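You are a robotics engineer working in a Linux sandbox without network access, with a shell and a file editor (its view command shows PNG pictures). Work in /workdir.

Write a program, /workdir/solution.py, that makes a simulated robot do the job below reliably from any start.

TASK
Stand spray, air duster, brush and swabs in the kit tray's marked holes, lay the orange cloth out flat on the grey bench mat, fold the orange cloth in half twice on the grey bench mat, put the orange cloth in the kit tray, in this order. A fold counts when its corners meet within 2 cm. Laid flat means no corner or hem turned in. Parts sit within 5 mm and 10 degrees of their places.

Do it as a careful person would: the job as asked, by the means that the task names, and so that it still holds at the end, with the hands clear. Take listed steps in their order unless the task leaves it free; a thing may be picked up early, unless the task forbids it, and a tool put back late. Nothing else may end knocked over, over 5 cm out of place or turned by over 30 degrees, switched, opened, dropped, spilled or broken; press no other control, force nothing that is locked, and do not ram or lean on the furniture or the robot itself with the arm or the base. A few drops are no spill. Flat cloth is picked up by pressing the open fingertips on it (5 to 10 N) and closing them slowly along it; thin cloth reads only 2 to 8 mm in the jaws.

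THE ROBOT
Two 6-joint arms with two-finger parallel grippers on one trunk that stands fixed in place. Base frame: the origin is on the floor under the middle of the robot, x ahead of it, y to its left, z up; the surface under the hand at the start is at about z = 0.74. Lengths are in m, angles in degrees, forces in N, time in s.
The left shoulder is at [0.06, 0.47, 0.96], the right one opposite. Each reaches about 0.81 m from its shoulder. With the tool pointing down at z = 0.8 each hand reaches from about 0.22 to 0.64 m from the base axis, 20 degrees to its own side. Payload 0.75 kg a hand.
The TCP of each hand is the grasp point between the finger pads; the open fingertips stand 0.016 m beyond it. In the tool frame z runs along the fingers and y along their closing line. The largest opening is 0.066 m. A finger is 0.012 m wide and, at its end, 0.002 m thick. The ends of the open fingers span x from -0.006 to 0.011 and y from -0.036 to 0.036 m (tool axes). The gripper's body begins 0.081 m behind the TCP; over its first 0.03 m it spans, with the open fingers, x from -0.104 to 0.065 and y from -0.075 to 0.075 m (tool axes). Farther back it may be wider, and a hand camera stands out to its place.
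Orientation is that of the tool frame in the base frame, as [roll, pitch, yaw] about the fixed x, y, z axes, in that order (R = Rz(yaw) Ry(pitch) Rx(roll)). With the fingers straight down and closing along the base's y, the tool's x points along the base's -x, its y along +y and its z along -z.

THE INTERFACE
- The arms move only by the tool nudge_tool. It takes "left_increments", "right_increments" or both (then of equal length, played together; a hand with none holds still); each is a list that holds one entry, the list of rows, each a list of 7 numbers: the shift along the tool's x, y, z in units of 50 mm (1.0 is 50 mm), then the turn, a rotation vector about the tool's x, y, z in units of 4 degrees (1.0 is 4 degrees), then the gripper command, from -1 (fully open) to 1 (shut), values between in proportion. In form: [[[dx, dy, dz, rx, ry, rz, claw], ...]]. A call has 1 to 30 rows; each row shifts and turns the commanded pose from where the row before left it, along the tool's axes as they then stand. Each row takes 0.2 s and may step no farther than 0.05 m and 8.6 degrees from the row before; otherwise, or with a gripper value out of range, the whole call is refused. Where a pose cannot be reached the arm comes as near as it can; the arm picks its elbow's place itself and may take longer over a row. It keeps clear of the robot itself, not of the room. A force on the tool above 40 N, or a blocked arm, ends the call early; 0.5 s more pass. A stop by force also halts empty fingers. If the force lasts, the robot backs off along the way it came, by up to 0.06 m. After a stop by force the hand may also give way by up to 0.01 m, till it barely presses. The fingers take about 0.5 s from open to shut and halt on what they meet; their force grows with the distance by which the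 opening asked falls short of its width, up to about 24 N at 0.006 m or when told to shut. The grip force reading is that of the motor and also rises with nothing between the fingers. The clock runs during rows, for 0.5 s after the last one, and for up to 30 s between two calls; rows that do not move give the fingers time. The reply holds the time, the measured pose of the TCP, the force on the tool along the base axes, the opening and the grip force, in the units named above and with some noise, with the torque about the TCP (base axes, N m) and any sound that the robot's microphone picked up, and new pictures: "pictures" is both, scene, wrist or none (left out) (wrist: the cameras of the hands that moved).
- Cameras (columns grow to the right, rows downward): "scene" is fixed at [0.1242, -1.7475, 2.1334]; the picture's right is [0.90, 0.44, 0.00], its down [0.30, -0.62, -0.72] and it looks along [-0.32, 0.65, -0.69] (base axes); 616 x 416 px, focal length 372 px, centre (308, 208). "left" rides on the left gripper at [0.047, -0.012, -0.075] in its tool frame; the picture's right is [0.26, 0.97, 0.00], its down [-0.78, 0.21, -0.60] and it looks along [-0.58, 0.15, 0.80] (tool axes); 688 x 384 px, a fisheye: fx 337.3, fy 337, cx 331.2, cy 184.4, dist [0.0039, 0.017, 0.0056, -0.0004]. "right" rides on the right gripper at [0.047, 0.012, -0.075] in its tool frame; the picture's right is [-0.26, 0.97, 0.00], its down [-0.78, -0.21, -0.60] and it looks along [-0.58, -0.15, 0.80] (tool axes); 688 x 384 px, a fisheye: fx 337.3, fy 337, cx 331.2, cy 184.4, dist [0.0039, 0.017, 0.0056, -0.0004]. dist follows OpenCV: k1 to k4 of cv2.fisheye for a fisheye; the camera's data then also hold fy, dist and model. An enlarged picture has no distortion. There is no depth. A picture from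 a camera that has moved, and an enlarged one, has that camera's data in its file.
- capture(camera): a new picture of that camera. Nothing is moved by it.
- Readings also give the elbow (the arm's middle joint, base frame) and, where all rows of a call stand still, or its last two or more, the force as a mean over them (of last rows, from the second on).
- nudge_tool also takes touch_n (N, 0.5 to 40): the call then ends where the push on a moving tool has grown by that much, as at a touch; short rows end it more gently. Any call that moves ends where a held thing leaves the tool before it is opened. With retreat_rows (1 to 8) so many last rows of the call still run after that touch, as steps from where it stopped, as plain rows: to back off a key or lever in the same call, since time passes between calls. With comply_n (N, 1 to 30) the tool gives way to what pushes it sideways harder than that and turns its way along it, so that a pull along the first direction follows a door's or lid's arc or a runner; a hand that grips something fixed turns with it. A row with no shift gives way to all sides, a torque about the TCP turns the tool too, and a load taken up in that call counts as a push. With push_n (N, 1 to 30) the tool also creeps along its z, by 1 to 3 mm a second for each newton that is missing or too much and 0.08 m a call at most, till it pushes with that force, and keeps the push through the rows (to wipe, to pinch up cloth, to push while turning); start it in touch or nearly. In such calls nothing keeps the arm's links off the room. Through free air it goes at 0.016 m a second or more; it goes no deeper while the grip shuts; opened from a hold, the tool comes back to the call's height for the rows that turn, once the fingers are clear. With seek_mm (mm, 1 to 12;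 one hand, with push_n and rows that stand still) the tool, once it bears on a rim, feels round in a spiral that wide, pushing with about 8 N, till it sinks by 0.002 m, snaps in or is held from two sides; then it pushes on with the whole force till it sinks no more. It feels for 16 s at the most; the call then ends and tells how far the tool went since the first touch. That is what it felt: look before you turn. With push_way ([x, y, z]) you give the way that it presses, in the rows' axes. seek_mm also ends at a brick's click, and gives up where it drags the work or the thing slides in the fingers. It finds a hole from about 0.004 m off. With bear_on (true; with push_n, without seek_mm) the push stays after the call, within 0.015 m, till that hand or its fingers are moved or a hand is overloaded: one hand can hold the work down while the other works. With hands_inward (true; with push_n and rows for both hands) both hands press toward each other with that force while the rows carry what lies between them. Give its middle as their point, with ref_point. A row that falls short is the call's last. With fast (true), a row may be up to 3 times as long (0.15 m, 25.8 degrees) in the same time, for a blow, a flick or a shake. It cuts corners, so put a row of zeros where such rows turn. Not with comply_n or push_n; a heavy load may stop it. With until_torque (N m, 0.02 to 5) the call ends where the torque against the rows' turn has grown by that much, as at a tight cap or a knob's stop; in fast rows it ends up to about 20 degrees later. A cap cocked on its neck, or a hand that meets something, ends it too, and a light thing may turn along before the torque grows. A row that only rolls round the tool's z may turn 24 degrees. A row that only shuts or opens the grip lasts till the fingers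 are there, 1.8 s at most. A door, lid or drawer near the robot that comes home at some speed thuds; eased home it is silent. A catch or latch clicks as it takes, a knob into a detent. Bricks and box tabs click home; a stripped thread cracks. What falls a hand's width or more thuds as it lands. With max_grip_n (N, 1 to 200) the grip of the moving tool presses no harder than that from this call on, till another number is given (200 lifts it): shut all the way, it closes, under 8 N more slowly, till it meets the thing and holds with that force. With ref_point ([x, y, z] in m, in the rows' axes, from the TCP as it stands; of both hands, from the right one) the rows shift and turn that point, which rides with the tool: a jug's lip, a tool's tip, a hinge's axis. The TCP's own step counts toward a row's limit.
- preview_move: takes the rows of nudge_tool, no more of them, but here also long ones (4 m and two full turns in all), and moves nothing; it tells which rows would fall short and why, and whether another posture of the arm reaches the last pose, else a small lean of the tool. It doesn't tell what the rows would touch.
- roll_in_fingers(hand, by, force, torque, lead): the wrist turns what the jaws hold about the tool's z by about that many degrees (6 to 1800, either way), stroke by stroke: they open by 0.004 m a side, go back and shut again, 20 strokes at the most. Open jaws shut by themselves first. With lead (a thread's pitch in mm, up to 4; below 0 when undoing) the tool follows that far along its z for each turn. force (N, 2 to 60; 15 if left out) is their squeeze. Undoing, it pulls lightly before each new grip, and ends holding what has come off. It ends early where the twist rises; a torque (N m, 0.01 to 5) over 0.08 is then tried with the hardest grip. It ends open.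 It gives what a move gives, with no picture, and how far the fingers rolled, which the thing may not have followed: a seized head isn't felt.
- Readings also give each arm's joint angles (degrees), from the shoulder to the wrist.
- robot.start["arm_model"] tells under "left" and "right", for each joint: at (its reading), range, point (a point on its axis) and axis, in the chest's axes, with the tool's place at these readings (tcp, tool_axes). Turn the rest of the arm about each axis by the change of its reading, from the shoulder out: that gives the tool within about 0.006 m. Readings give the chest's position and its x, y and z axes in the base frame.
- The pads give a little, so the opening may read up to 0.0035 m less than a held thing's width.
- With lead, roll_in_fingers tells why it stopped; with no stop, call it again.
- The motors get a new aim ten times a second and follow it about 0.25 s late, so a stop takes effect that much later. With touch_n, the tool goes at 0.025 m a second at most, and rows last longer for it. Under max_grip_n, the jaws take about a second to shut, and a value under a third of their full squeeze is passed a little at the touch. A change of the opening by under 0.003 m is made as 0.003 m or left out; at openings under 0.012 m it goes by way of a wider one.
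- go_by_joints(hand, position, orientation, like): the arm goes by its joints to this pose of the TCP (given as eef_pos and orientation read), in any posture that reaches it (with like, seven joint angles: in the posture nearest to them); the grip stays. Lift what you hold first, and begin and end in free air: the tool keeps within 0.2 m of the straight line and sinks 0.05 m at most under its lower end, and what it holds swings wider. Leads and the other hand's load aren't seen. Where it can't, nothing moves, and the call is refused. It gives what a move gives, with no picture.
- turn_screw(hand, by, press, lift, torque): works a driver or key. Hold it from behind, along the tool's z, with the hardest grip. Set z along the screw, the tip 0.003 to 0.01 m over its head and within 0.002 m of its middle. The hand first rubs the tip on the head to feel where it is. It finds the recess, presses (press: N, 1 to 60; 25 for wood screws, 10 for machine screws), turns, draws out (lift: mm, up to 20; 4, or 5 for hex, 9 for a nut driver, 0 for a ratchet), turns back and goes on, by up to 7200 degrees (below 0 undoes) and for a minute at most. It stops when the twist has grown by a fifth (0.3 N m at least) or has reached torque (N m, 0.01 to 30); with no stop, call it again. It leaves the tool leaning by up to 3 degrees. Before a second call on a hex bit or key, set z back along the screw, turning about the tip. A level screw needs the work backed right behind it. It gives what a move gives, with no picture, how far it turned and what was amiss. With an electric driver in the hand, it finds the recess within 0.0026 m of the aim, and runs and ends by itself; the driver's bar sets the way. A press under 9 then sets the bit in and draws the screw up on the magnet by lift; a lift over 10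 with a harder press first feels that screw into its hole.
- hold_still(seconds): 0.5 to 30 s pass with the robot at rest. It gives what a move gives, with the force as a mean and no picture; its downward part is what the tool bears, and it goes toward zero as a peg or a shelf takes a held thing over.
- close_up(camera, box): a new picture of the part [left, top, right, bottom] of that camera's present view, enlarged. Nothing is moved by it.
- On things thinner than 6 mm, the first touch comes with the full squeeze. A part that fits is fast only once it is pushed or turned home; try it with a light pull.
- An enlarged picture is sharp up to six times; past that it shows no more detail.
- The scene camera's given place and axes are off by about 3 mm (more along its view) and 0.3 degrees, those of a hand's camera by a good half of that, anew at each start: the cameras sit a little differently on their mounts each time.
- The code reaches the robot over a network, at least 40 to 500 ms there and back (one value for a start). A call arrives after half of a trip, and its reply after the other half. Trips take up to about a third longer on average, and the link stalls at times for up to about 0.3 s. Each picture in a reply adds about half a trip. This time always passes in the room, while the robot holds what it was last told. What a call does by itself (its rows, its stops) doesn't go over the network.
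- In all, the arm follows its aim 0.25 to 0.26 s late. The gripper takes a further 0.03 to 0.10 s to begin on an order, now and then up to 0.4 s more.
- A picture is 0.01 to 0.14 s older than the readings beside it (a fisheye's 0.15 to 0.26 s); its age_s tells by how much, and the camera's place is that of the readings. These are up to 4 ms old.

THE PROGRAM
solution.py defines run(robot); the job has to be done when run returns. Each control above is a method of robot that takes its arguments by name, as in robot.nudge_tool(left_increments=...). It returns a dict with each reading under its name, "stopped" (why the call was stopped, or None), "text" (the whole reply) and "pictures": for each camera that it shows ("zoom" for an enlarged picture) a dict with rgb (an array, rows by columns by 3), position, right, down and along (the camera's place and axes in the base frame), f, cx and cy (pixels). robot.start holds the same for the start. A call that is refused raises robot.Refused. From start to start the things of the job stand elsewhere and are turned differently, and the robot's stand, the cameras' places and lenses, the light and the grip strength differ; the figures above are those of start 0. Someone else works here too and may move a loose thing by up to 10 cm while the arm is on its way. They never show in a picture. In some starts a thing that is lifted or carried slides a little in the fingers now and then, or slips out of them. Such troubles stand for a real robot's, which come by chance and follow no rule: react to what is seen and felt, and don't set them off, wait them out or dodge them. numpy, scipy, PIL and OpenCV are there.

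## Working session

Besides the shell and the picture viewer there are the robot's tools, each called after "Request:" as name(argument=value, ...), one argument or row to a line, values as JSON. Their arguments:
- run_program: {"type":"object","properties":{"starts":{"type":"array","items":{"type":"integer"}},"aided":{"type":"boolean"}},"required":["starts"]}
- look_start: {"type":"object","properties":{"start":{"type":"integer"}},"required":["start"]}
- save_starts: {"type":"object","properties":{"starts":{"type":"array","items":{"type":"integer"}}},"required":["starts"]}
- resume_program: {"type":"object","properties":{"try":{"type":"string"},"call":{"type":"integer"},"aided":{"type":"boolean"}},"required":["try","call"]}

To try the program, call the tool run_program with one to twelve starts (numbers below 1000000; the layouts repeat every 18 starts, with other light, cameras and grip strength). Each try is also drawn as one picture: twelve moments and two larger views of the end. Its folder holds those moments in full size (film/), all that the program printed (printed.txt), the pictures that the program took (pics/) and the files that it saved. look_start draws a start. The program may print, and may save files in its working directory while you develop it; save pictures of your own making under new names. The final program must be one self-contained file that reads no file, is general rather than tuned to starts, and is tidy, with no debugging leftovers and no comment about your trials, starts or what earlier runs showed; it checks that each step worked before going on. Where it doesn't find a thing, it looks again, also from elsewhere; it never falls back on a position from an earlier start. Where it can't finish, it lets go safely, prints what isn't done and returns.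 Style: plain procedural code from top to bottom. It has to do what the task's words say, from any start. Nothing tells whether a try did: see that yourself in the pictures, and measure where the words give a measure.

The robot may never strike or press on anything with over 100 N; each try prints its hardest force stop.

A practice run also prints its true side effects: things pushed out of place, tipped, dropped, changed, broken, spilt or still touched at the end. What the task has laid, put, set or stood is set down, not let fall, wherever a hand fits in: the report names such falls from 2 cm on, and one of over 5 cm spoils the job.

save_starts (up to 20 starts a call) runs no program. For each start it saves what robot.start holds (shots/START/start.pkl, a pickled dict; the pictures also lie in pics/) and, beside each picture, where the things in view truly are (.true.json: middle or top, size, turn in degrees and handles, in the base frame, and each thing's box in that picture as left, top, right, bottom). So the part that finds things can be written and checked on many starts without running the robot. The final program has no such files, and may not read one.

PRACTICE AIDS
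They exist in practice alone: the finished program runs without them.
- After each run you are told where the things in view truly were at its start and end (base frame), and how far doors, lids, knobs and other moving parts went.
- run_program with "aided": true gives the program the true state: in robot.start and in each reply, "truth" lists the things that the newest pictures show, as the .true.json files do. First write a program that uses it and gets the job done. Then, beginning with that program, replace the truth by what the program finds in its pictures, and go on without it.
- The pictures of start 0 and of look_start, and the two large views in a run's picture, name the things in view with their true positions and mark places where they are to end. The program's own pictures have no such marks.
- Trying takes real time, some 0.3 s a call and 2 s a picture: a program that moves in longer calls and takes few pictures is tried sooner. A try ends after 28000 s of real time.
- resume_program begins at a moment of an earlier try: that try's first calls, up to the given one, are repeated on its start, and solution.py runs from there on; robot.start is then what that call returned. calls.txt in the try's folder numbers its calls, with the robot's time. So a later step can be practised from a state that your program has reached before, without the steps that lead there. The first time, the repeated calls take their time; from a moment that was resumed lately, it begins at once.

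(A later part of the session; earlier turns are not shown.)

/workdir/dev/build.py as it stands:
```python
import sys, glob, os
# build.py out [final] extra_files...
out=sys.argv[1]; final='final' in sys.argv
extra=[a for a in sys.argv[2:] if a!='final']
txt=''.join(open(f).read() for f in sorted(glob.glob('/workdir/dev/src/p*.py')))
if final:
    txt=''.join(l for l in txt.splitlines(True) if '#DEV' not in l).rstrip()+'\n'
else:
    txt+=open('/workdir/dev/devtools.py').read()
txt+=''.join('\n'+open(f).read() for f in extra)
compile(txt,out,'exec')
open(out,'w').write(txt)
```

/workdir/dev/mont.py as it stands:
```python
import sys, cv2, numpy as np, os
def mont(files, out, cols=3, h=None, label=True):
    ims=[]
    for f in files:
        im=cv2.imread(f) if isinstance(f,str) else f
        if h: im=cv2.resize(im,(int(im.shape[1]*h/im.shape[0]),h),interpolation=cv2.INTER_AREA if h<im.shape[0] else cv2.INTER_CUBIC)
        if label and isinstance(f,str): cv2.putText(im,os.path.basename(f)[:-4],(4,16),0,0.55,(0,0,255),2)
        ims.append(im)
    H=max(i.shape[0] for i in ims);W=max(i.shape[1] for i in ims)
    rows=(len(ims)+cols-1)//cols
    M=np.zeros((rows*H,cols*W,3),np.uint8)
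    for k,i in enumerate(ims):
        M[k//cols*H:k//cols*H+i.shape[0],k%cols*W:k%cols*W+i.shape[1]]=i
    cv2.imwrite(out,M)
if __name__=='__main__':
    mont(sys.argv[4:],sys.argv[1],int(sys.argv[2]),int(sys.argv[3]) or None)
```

```bash
cd /workdir; cat dev/devtools.py; cat dev/r_fold2.py; cat dev/sum.sh dev/st.sh dev/cl.py
```

```text
# ================================================================ DEV TOOLS
import os, pickle, time
np.set_printoptions(suppress=True, linewidth=200, precision=4)
DEV = Bag(cap=12, log=None, truth={}, calls=0, scene=None, looks=[], start=None)


def log(*items):
    if DEV.log is None:
        DEV.log = open('log.txt', 'w')
    now = getattr(world, 'reply', {}).get('time_s', 0)
    print('[%d %.0f]' % (DEV.calls, now), *[np.round(x, 4).tolist() if isinstance(x, np.ndarray) else round(float(x), 4) if isinstance(x, (float, np.floating)) else x for x in items], file=DEV.log, flush=True)


class Spy:
    def __init__(self, robot):
        self.inner, self.start, self.Refused = robot, robot.start, robot.Refused
        self.note(robot.start)
        if 'truth' in robot.start and 'kit tray' not in DEV.truth:
            self.note(robot.capture(camera='scene'))
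        DEV.start = int(os.getcwd().rsplit('start', 1)[1].split('_')[0]) if 'start' in os.getcwd() else -1
        DEV.scene = robot.start.get('pictures', {}).get('scene')
        if DEV.scene is None:
            DEV.scene = robot.capture(camera='scene')['pictures']['scene']

    def note(self, reply):
        for thing in reply.get('truth', []):
            DEV.truth['basin' if thing['name'] == 'kit tray' and 'top' in thing else thing['name']] = thing

    def __getattr__(self, name):
        def call(**kw):
            reply = getattr(self.inner, name)(**kw)
            DEV.calls += 1
            self.note(reply)
            if reply.get('stopped'):
                log('STOP', reply['stopped'])
            if name in ('nudge_tool', 'go_by_joints'):
                extra = [l for l in reply['text'].split('\n') if not l.startswith(('left_', 'right_', 'time_s', 'chest', 'stopped', 'truth', 'stops so far')) and 'joints allow' not in l]
                if extra: log('TEXT', ' | '.join(extra)[:400])
            if name == 'close_up':
                picture = reply['pictures']['zoom']
                state = {k: getattr(world, k, None) for k in ('error', 'mat', 'tray', 'filled', 'cast', 'places', 'held')}
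                os.makedirs('looks', exist_ok=True)
                with open('looks/%04d_%s.pkl' % (DEV.calls, kw['camera']), 'wb') as f:
                    pickle.dump(dict(camera=kw['camera'], picture={k: v for k, v in picture.items() if k != 'rgb'},
                                     png=cv2.imencode('.png', np.asarray(picture['rgb'])[..., ::-1], [cv2.IMWRITE_PNG_COMPRESSION, 1])[1],
                                     reply={k: v for k, v in world.reply.items() if k not in ('pictures', 'text', 'truth')},
                                     state=state, truth=dict(DEV.truth), tag=getattr(DEV, 'tag', '')), f)
            return reply
        return call


def gauge():
    if not hasattr(DEV, 'gauge') or getattr(DEV, 'offline', False):
        if 'kit tray' not in DEV.truth: DEV.truth['kit tray'] = {'centre': np.add(DEV.truth['basin']['top'], (0.04, 0, 0))}
        DEV.gauge = (world.tray[0], world.tray[1], world.mat[2]), at_height(DEV.truth['kit tray']['centre'], 0) - [0, 0.0012, 0]
    return DEV.gauge


def mine(points):
    """True base-frame points in my calibrated frame."""
    return to_base(gauge()[0], np.asarray(points, float) - gauge()[1])


def theirs(points):
    return to_frame(gauge()[0], points) + gauge()[1]


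def film(centre=(0.42, 0.0, 0.88), half=0.28, tag=''):
    s = DEV.scene
    d = np.array(centre) - s['position']; z = d @ s['along']
    u, v = s['cx'] + s['f'] * (d @ s['right']) / z, s['cy'] + s['f'] * (d @ s['down']) / z
    w = s['f'] * half / z
    DEV.tag = tag
    world.robot.close_up(camera='scene', box=[float(max(0, u - w * 1.48)), float(max(0, v - w)), float(min(616, u + w * 1.48)), float(min(416, v + w))])
    DEV.tag = ''
    t = DEV.truth.get('orange cloth')
    if t and world.tray is not None:
        log(tag, 'cloth', np.round(mine(t['own_corners']), 3), t['lies_open'], t['top_z'])


def cached_calibration():
    name = '/workdir/dev/cache/%d.pkl' % DEV.start
    if os.path.exists(name):
        world.error, world.mat, world.tray, world.cast = pickle.load(open(name, 'rb'))
        return None
    views = calibrate()
    log('calibrated', world.debug, world.mat, world.tray)
    pickle.dump((world.error, world.mat, world.tray, world.cast), open('cal.pkl', 'wb'))
    return views


def resumed(robot):
    begin(Spy(robot))
    cached_calibration()
    for hand in HANDS:
        world.jaws[hand] = opening(hand) if opening(hand) > 0.012 else 0.0
        recommand(hand, *reading(hand))


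def truth_now():
    t = DEV.truth.get('orange cloth')
    return (np.round(mine(t['own_corners']) * 1000).astype(int).tolist(), t['lies_open'], t['top_z']) if t else None


def report(shape):
    if shape is None: return log('REPORT none')
    q = four_corners(shape); t = DEV.truth.get('orange cloth'); mm = lambda v: np.round(np.asarray(v) * 1000).astype(int).tolist()
    log('SEEN cover %.2f' % shape.cover, 'mid', mm(shape.middle[:2]), 'sides', mm(q.sides), 'diag', mm(q.diagonals), 'bends', q.bends.round().astype(int), 'dent', mm(q.dent), 'bulge', mm(q.bulge), 'turn %.0f' % q.turned, '' if shape.whole else 'PART')
    if t:
        c = mine(t['own_corners'])
        log('  TRUE', t['lies_open'], 'top', t['top_z'], 'sides', mm(norm((c - np.roll(c, -1, 0))[:, :2])), 'diag', mm(norm((c[:2] - c[2:])[:, :2])), mm(c), 'SPREAD %d' % mm(norm(c[:, None, :2] - c[:, :2]).max()) if t['lies_open'] < 0.36 else '')


def stock():
    world.filled = set(ITEMS)
    world.places = {name: (hole_point(name, TRAY_FLOOR), UP) for name in ITEMS}


def pat(tag=''):
    t = DEV.truth.get('orange cloth')
    if not t: return
    c = mine(t['own_corners']) * 1000
    if not hasattr(DEV, 'order'): DEV.order = list(range(4))
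    c = c[DEV.order]
    m = c.mean(0)
    log('PAT', tag, 'K', m.round().astype(int).tolist(), 'x', (c - m)[:, 0].round().astype(int).tolist(), 'y', (c - m)[:, 1].round().astype(int).tolist(), 'z', (c[:, 2] - TABLE * 1000).round().astype(int).tolist(),
        'SPREAD %d' % norm(c[:, None, :2] - c[:, :2]).max(), t['lies_open'], t['top_z'], 'tips', [(tip(h) * 1000).round().astype(int).tolist() for h in HANDS])


def order_y():
    t = DEV.truth.get('orange cloth')
    if not t: return
    c = mine(t['own_corners']) * 1000
    o = np.argsort(c[:, 1]); right, left = o[:2], o[2:]
    if not getattr(DEV, 'keep_order', False):
        right, left = right[np.argsort(c[right, 2])], left[np.argsort(c[left, 2])]
        DEV.order = [right[0], right[1], left[1], left[0]]
    c = c[DEV.order]
    log('STRIP upper-lower right', (c[1] - c[0]).round().astype(int), 'left', (c[2] - c[3]).round().astype(int), 'ORDER', [int(i) for i in DEV.order])


def variant():
    name = '/workdir/dev/queue.txt'
    items = open(name).read().split('\n')
    open(name, 'w').write('\n'.join(items[1:]))
    log('VARIANT', items[0])
    return eval(items[0])
def run(robot):
    resumed(robot)
    stock()
    v = variant()
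    globals().update({k: x for k, x in v.items() if k.isupper()})
    if 'order' in v: DEV.order = v['order']
    DEV.scoop_film = v.get("film", 0)
    try:
        if v['begin'] == 1:
            shape = fold_first(see_cloth(work_centre()))
        if v['begin'] == 2:
            shape = see_cloth((0.40, max(0.08, tray_side() + 0.26)), 2, 0.42)
        if v['begin'] <= 2:
            log('FOLDED1', folded_once(shape))
            shape = fold_second(shape)
            pat('mat')
            film(shape.middle + 0.02 * UP, 0.12)
        else:
            shape = see_cloth((0.39, max(0.0, tray_side() + 0.18)), 3, 0.34)
        log('FOLDED2', folded_twice(shape))
        if v.get('stow', 1):
            log("END", draw_into_tray(shape))
    except Failed as e:
        print('FAILED', e); log('FAILED', e)
# per-run summary of the cloth part
for r in "$@"; do for d in /workdir/runs/$r; do n=$(basename $d); echo "== $n"; python3 /workdir/dev/cl.py $n "ITEMS DONE|FAILED" '\] (stroke|down|pinched|hems|carried|scoop|ends|PAT (steer|opened|off|scooped)|TEXT) | cloth \[|left the tool' | awk '/FLAT/{f=1} /SEEN/&&!f{printf "%s ", $5; next} /TRUE/&&!f{next} /STROKE/{printf "S "; next} /fetch/{printf "F "; next} {print}' | grep -v "TRUE" | sed 's/tips .*//' | cut -c1-150; done; done
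# compact stow log
for r in "$@"; do echo "== $r"; python3 /workdir/dev/cl.py $r "FOLDED2" | grep -v "TRUE\|FOLDED2\|PAT off\|PAT opened" | awk '/PAT steer/{n++; if(n==3||n>=5)print; next}{print}' | sed 's/tips \[\[[0-9 -]*\]//' | cut -c1-130; done
import sys,re
# cl.py run [regex-from] : cloth log, compact
frm=sys.argv[2] if len(sys.argv)>2 else 'ITEMS DONE'
skip=sys.argv[3] if len(sys.argv)>3 else r'\] (stroke|down|pinched|hems|STROKE) | cloth \['
on=False
for l in open('/workdir/runs/%s/log.txt'%sys.argv[1]):
    on = on or bool(re.search(frm,l))
    if not on or re.search(skip,l): continue
    l=re.sub(r'(\d*[1-9]\d*\.\d)\d+(?=[,\]])',r'\1',re.sub(r'(0\.\d\d\d)\d+',r'\1',l.rstrip())).replace(', ',' ')
    print(l[:190])
```

```bash
cd /workdir; python3 dev/cl.py 117_start9 "FOLDED2" '\] (stroke|down|pinched|hems|STROKE) | cloth \[' | head -50; grep -n "" runs/117_start9/calls.txt | sed -n 400,430p | cut -c1-200
```

```text
[402 530] FOLDED2 True True
[403 533] scoop room [24 32 41 52 58 62]
[407 540] scoop 7.5 lower tip [4.6 -10.7 -0.3]
[408 542] scoop 10.2 lower tip [5.3 0.2 -0.1]
[409 544] scoop 5.2 lower tip [4.9 7.0 0.0]
[410 547] scoop 7.4 lower tip [-1.9 22.0 0.0]
[411 549] scoop 9.7 lower tip [-9.4 38.1 -0.3]
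[412 552] scoop 9.9 lower tip [-10.2 47.8 -0.3]
[413 553] scooped 0.011 [-9.9 57.3 7.5]
[414 554] PAT steer K [467 -12 774] x [-22 2 16 4] y [2 -12 -5 15] z [3 35 45 52] SPREAD 38 0.25 0.792 tips [[320 300 1020] [423 20 750]]
[415 555] PAT scooped K [467 -13 774] x [-22 2 16 4] y [2 -12 -6 15] z [3 36 45 52] SPREAD 38 0.25 0.792 tips [[320 300 1020] [423 20 750]]
[417 557] PAT steer K [462 -19 786] x [-20 2 15 2] y [-6 -11 -2 18] z [13 51 59 60] SPREAD 35 0.24 0.8 tips [[320 300 1021] [417 6 753]]
[422 561] STOP stopped in row 2 (right hand): the arm was blocked; the commanded pose is now the measured one
[422 562] MISSED stopped in row 2 (right hand): the arm was blocked; the commanded pose is now the measured one
[427 568] SEEN cover 0.26 mid [409 -71] sides [150 156 154 144] diag [208 219] bends [71 76 71 56] dent 4 bulge 17 turn -28
[427 568]   TRUE 0.25 top 0.774 sides [35 6 36 17] diag [41 30] [[442 -159 760] [407 -163 743] [401 -162 747] [435 -175 751]] SPREAD 41
[427 568] fetch left [0.391 0.010 0.74] [0.396 0.151 0.74]
[439 594] SEEN cover 0.24 mid [391 24] sides [116 157 142 148] diag [198 201] bends [66 46 56 57] dent 8 bulge 23 turn -28
[439 594]   TRUE 0.24 top 0.779 sides [34 13 19 24] diag [37 11] [[423 -52 764] [407 -82 743] [395 -76 749] [414 -74 759]] SPREAD 37
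[449 612] STOP stopped in row 11 (left hand): the arm was blocked; the commanded pose is now the measured one
[449 612] TEXT the left wrist leant on something up to 19 N
[449 614] MISSED stopped in row 11 (left hand): the arm was blocked; the commanded pose is now the measured one
[450 614] STOP stopped in row 3 (left hand): the arm was blocked (arm near the other arm); the commanded pose is now the measured one
[450 614] TEXT the left wrist leant on something up to 8 N
[451 616] TEXT right hand out of reach approached as far as the arm can: row 7 (row 7: the arm would meet the other arm; short by 0.006 m and 0.0 degrees) | the left wrist leant on something
[455 623] SEEN cover 0.20 mid [356 77] sides [146 109 141 153] diag [216 166] bends [76 71 62 78] dent 7 bulge 14 turn 22
[455 623]   TRUE 0.21 top 0.811 sides [80 22 98 41] diag [60 116] [[408 40 771] [385 117 744] [398 99 743] [394 1 780]] SPREAD 116
[455 623] fetch left [0.417 0.097 0.74] [0.499 0.058 0.74]
[471 652] SEEN cover 0.23 mid [393 64] sides [156 120 133 139] diag [208 178] bends [69 54 28 64] dent 1 bulge 30 turn 11
[471 652]   TRUE 0.24 top 0.804 sides [125 76 91 37] diag [58 148] [[447 8 764] [385 117 743] [441 66 743] [429 -24 769]] SPREAD 148
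[471 652] fetch left [0.462 0.059 0.74] [0.506 0.034 0.74]
[488 681] SEEN cover 0.24 mid [408 53] sides [159 107 127 155] diag [201 183] bends [67 41 21 71] dent 1 bulge 28 turn 1
[488 681]   TRUE 0.24 top 0.801 sides [147 113 79 45] diag [42 162] [[467 -5 765] [385 117 743] [465 37 747] [436 -37 761]] SPREAD 162
[496 708] STOP stopped in row 7 (left hand): the force on the tool passed its limit at 41 N (the readings are from after the stop); the commanded pose is now the measured one
[496 710] MISSED stopped in row 7 (left hand): the force on the tool passed its limit at 41 N (the readings are from after the stop); the commanded pose is now the measured one
[502 721] SEEN cover 0.22 mid [413 28] sides [152 113 116 155] diag [189 186] bends [84 38 67 63] dent 8 bulge 23 turn 2
[502 721]   TRUE 0.22 top 0.813 sides [138 96 76 36] diag [47 154] [[463 -14 802] [383 99 743] [452 32 743] [442 -43 797]] SPREAD 154
[502 721] fetch left [0.435 0.091 0.74] [0.444 0.126 0.74]
[518 754] SEEN cover 0.23 mid [421 39] sides [155 136 118 154] diag [220 175] bends [83 43 58 68] dent 9 bulge 25 turn 7
[518 754]   TRUE 0.24 top 0.803 sides [118 96 49 35] diag [23 124] [[460 10 795] [383 99 743] [452 32 743] [434 -14 793]] SPREAD 124
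[527 765] STOP stopped in row 5 (left hand): the held thing left the tool; the commanded pose is now the measured one
[534 774] STOP stopped in row 6 (right hand): the arm was blocked; the commanded pose is now the measured one
[534 776] MISSED stopped in row 6 (right hand): the arm was blocked; the commanded pose is now the measured one
[540 785] SEEN cover 0.28 mid [395 32] sides [152 163 136 169] diag [250 185] bends [70 75 65 47] dent 4 bulge 16 turn 0
[540 785]   TRUE 0.27 top 0.793 sides [14 96 73 112] diag [110 103] [[462 77 755] [451 68 743] [390 -6 743] [457 -35 745]] SPREAD 112
[540 785] FAILED the orange cloth could not be laid out flat
400:400 530.2 s close_up
401:401 530.4 s close_up
402:402 530.6 s close_up
403:403 532.7 s nudge_tool
404:404 535.7 s nudge_tool
405:405 536.9 s nudge_tool
406:406 537.7 s nudge_tool
407:407 540.0 s nudge_tool
408:408 542.1 s nudge_tool
409:409 544.4 s nudge_tool
410:410 547.1 s nudge_tool
411:411 549.3 s nudge_tool
412:412 551.5 s nudge_tool
413:413 552.9 s nudge_tool
414:414 553.9 s nudge_tool
415:415 554.7 s go_by_joints
416:416 555.8 s nudge_tool
417:417 556.8 s nudge_tool
418:418 558.0 s nudge_tool
419:419 559.0 s nudge_tool
420:420 560.0 s nudge_tool
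421:421 561.0 s nudge_tool
422:422 562.5 s nudge_tool
423:423 563.2 s nudge_tool
424:424 565.0 s nudge_tool
425:425 568.1 s nudge_tool
426:426 568.2 s close_up
427:427 568.4 s close_up
428:428 571.3 s nudge_tool
429:429 575.7 s nudge_tool
430:430 576.9 s nudge_tool
```

```bash
cd /workdir; cat dev/src/p20*.py | head -5; cat dev/src/p45*.py
```

```text
# ---------------------------------------------------------------- moving

def reading(hand):
    axes = Rotation.from_euler("xyz", world.reply[hand + "_orientation"], degrees=True).as_matrix()
    return np.array(world.reply[hand + "_eef_pos"], float), axes
# ---------------------------------------------------------------- what is in the way

HEAP_CELL = 0.005


def box_points(xs, ys, zs):
    return np.array(list(product(*(np.linspace(low, high, int((high - low) / 0.016) + 2) for low, high in (xs, ys, zs)))))


HAND_POINTS = np.vstack([box_points((-0.03, 0.03), (-0.075, 0.075), (-0.09, -0.076)),
                         box_points((0.043, 0.068), (-0.025, 0.025), (-0.085, -0.072)),
                         box_points((-0.117, -0.06), (-0.025, 0.025), (-0.11, -0.097))])
FINGER_POINTS = np.array([FINGER[corner] + share * (FINGER[corner + 4] - FINGER[corner])
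                          for corner in range(4) for share in np.linspace(0, 1, 7)])


def hand_points(width):
    fingers = FINGER_POINTS + [0, width / 2, 0]
    return np.vstack([fingers, fingers * [1, -1, 1], HAND_POINTS])


def item_points(name, place):
    """Points round an item's foot and its middle."""
    foot, axis = place
    first = unit(np.cross(axis, (0.6, 0.8, 0.01)))
    ring = np.array([turn(axis * angle) @ first for angle in np.arange(8) * np.pi / 4]) * ITEMS[name].radius
    return np.vstack([foot + ring + height * axis for height in (0, 0.025, 0.05)])


def cloth_votes(views, points):
    """The share of the views that show the cloth's colour at each point, of those that see it, and how many do."""
    seen = orange = 0.0
    for view in views:
        pixels = project(view, points)
        clear = sample(view.clear, pixels) > 0.99
        seen, orange = seen + clear, orange + (clear & (sample(tint(view, "cloth"), pixels) > 1))
    return orange / np.maximum(seen, 1), seen


def map_heap(views):
    """Notes, level by level, how far each place on the mat is from the cloth."""
    reach = np.add(MAT_HALF, 0.1)
    world.heap, filled = [], True
    for height in (0.004, 0.018, 0.032, 0.046):
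        grid = to_base(world.mat, level_grid(-reach, reach, TABLE + height, HEAP_CELL))
        filled = cv2.morphologyEx((filled & (cloth_votes(views, grid)[0] > 0.55)).astype(np.uint8),
                                  cv2.MORPH_OPEN, np.ones((2, 2))) > 0
        distances = cv2.distanceTransform((~filled).astype(np.uint8), cv2.DIST_L2, 3) * HEAP_CELL
        world.heap.append((TABLE + height + 0.016, np.minimum(distances, 1)))


def box_distance(points, low, high):
    return norm(np.maximum(np.maximum(np.subtract(low, points), points - high), 0))


def cloth_distance(points):
    cells = (to_frame(world.mat, points)[..., :2] + np.add(MAT_HALF, 0.1)) / HEAP_CELL
    distance = np.ones(points.shape[:-1])
    for top, distances in world.heap:
        rows, columns = (np.clip(np.round(cells[..., k]).astype(int), 0, distances.shape[k] - 1) for k in (0, 1))
        distance = np.minimum(distance, np.hypot(distances[rows, columns], np.maximum(points[..., 2] - top, 0)))
    return distance


def basin_depth(points):
    """How far inside the walls of the tray's basin each point is, seen from above; below 0 it is outside."""
    return (BASIN_HALF - abs(to_frame(world.tray, points)[..., :2] - (BASIN_X, 0))).min(-1)


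def room(points, skip=None, cloth=True):
    """How far each point is from the robot's platform, the wall, the tray, the cloth and the items."""
    points = np.asarray(points, float)
    tray = box_distance(to_frame(world.tray, points), (*np.negative(TRAY_HALF), 0), (*TRAY_HALF, RACK_TOP))
    distances = [box_distance(points, (-1, -1, PLATFORM_Z[0]), (PLATFORM_FRONT, 1, PLATFORM_Z[1])),
                 MAT_HALF[0] - to_frame(world.mat, points)[..., 0], np.hypot(tray, np.maximum(basin_depth(points), 0))]
    if cloth:
        distances.append(cloth_distance(points))
    for name, (foot, axis) in world.places.items():
        if name != skip:
            item = ITEMS[name]
            along = (points - foot) @ axis
            sideways = norm(points - foot - along[..., None] * axis)
            distances += [np.hypot(np.maximum(sideways - radius, 0), np.maximum(np.maximum(along - top, -along), 0))
                          for radius, top in ((max(item.radius, item.cap), item.height - 0.018), (item.cap, item.height))]
    return np.min(distances, 0)


def swept(points, poses):
    """Points given in the tool's axes, at each of the poses."""
    return np.array([position + points @ axes.T for position, axes in poses])


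def route_margin(hand, path, points, skip):
    """By how much a path keeps clear of things and within reach; below 0 it falls short of what is wanted."""
    poses = [path[0]]
    for first, second in zip(path, path[1:]):
        swing = norm(tool_angles(hand, first[1]) - tool_angles(hand, second[1]))
        count = int(norm(second[0] - first[0]) / 0.015 + swing / 8) + 1
        poses += between(hand, first, second, np.arange(1, count + 1) / count)
    cloud = swept(points, poses)
    gaps = np.minimum(room(cloud, skip), cloud[..., 2] - TABLE).min(1)
    places = np.array([position for position, _ in poses])
    wanted = np.min([gaps[end] - 0.002 + 0.15 * norm((places - places[end])[:, :2]) for end in (0, -1)], 0)
    reach = np.array([ease(hand, *each) for each in poses[::2] + poses[-1:]])
    return min((gaps - np.minimum(wanted, 0.022)).min(), 0.002 * (reach.min() - min(reach[0], reach[-1], 2)))


def route(hand, start, goal, points, skip=None):
    """A way from one pose to another over whatever is between, no higher than it has to be, and its margin."""
    def over(end, level, inward):
        return at_height(end[0] + inward * unit(at_height(SHOULDER[hand] - end[0], 0)), max(end[0][2], level)), end[1]

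    best = -np.inf, [goal]
    for first, last in ((0, 0), (0.05, 0), (0, 0.05), (0.05, 0.05), (0.12, 0.12)):
        for level in np.arange(min(start[0][2], goal[0][2]), max(start[0][2], goal[0][2], 1.0), 0.025):
            path = [over(start, start[0][2] + 0.03, 0)] * (first > 0) + [over(start, level, first), over(goal, level, last)]
            path += [over(goal, goal[0][2] + 0.03, 0)] * (last > 0) + [goal]
            margin = route_margin(hand, [start] + path, points, skip)
            if margin >= 0:
                return margin, path
            best = max(best, (margin, path), key=lambda option: option[0])
    return best


def travel(hand, goal, points=None, skip=None, step=0.035, rest=0):
    """Takes a hand to a pose by a clear way. Returns why it stopped, or None."""
    margin, path = route(hand, pose(hand), goal, hand_points(world.jaws[hand]) if points is None else points, skip)
    log("route", margin, len(path)) if margin < 0 else 0  #DEV
    path = [way for before, way in zip([pose(hand)] + path, path) if way is goal or norm(way[0] - before[0]) > 1e-4]
    return move({hand: path}, step, rest)


def park(*hands):
    """Takes empty hands up and aside."""
    paths = {}
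    for hand in hands:
        position, axes = pose(hand)
        paths[hand] = [(at_height(position, max(position[2], 0.93)), axes), mirrored(hand, 0.32, 0.30, 1.04, -35, 12, 0)]
    move(paths, 0.045, rest=1)


def make_way(hand):
    """Has the other hand out of this one's way."""
    if pose(OTHER[hand])[0][1] * SIDE[OTHER[hand]] < 0.28:
        park(OTHER[hand])
```

```bash
cd /workdir/dev; cat off.py; cat t_reach.py; ls ../runs/117_start9 ; ls ../runs/117_start9/looks | tail -30
```

```text
import os, sys, glob, pickle
os.system('cd /workdir && python3 dev/build.py dev/lib.py')
sys.path.insert(0, '/workdir/dev')
from lib import *
import lib
from mont import mont
DEV.offline = True
def raw(f):
    d = pickle.load(open(f, 'rb')); d['picture']['rgb'] = cv2.imdecode(d['png'], 1)[..., ::-1].copy(); return d
def load_view(f, state=None):
    d = raw(f)
    st = d['state']
    if state is not None: st = dict(st, error=state[0], mat=state[1], tray=state[2])
    if st.get('cast') is None: st.pop('cast', 0)
    for k, v in st.items(): setattr(world, k, v)
    world.reply = d['reply']; DEV.truth = d['truth']
    v = make_view(d['camera'], d['picture']); v.name = os.path.basename(f)[:-4]; v.raw = d['picture']['rgb']; v.tag = d['tag']
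    return v
def hand_looks(run):
    return [f for f in sorted(glob.glob('/workdir/runs/%s/looks/*.pkl' % run)) if 'scene' not in f]
def survey_views(run):
    st = pickle.load(open('/workdir/runs/%s/cal.pkl' % run, 'rb'))
    V = [load_view(f, st) for f in hand_looks(run)[:14]]
    world.cast = {hand: np.median([mat_colour(view) for view in V if view.hand == hand], 0) for hand in HANDS}
    return V
def bgr(v): return np.ascontiguousarray(v.raw[..., ::-1])
def dots(im, v, P, col=(0, 0, 255), r=1):
    for u in project(v, np.asarray(P).reshape(-1, 3)):
        if abs(u).max() < 5000: cv2.circle(im, (int(round(u[0] * 16)), int(round(u[1] * 16))), int(r * 16), col, -1, cv2.LINE_AA, 4)
TRUE = {'spray': 'screen spray bottle', 'air duster': 'air duster can', 'brush': 'keyboard brush', 'swabs': 'swab tube'}
from off import *
for st in (1,11,15,16,12,7,2):
    world.error, world.mat, world.tray, world.cast = pickle.load(open('/workdir/dev/cache/%d.pkl'%st,'rb')); world.heap=[]; stock()
    ts=tray_side(); yc=min(max(0.085, ts + 0.3), world.mat[1] + MAT_HALF[1] - 0.175)
    half=CLOTH/2-.011; holds = {hand: tool(-90 * SIDE[hand], 8) for hand in HANDS}
    P=abreast((0,yc,0),[(0.555,.935,half,15),(0.535,.935,half,15)]+[(x,z,half,p) for x,z,p in FIRST_LAY],holds)
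    print(st,'ts %.3f yc %.3f'%(ts,yc))
    for h in HANDS:
        G=[leaning(h,*p) for p in P[h]]
        print('  lay',h,[round(ease(h,*g)) for g in G],'lean',[round(np.degrees(norm(turn_between(g[1],p[1])))) for g,p in zip(G,P[h])],'room',[round(1000*room(swept(np.vstack([hand_points(.03),WRIST_POINTS]),[g])).min()) for g in G])
    r=np.array([0,-1.,0]); end=np.array([.39,yc-CLOTH/2,TABLE])
    W=[(at_height(end-(b+m)*r,z),tool(bearing(-r)-90,0,-l)) for way,m in ((UP_AND_OVER,0),(DOWN_AGAIN,.015),(OFF,0)) for b,z,l in way]
    G=[leaning('left',*p) for p in W]
    print('  fold2',[round(ease('left',*g)) for g in G],'lean',[round(np.degrees(norm(turn_between(g[1],p[1])))) for g,p in zip(G,W)],'room',[round(1000*room(swept(np.vstack([hand_points(.03),WRIST_POINTS]),[g])).min()) for g in G])
    for hand,edge,out,steps in (('left',end-CLOTH*r,-r,SCOOP),('right',end+[.022,-.012,0],r,DEEP_SCOOP)):
        G=[tip_pose(edge - under * out + (width / 2 + 0.001) * (np.sin(np.radians(lean)) * UP - np.cos(np.radians(lean)) * out), tool(bearing(out * SIDE[hand]) - 90, 0, -SIDE[hand] * lean)) for under, width, lean in steps]
        print('  scoop',hand,[round(ease(hand,*g)) for g in G],'room',[round(1000*room(swept(np.vstack([hand_points(s[1]),WRIST_POINTS]),[g])).min()) for g,s in zip(G,steps)])
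    W=[(to_base(world.tray, point), tool(yaw + np.degrees(world.tray[2]), 0, CARRY_LEAN)) for point, yaw in INTO_TRAY]
    G=[leaning('right',*p) for p in W]
    print('  stow',[round(ease('right',*g)) for g in G],'lean',[round(np.degrees(norm(turn_between(g[1],p[1])))) for g,p in zip(G,W)],'room',[round(1000*room(swept(np.vstack([hand_points(.03),WRIST_POINTS]),[g])).min()) for g in G])
    g=leaning('right',at_height(end+.14*r,.95),tool(90,48)); print('  watch',round(ease('right',*g)),round(np.degrees(norm(turn_between(g[1],tool(90,48))))),round(1000*room(swept(np.vstack([hand_points(.066),WRIST_POINTS]),[g])).min()))
cal.pkl
calls.txt
film
film.png
log.txt
looks
pics
printed.txt
solution.py
0299_left.pkl
0300_right.pkl
0312_left.pkl
0313_right.pkl
0327_left.pkl
0328_right.pkl
0360_left.pkl
0361_right.pkl
0382_right.pkl
0389_scene.pkl
0392_scene.pkl
0400_left.pkl
0401_right.pkl
0402_scene.pkl
0426_left.pkl
0427_right.pkl
0438_left.pkl
0439_right.pkl
0454_left.pkl
0455_right.pkl
0470_left.pkl
0471_right.pkl
0487_left.pkl
0488_right.pkl
0501_left.pkl
0502_right.pkl
0517_left.pkl
0518_right.pkl
0539_left.pkl
0540_right.pkl
```

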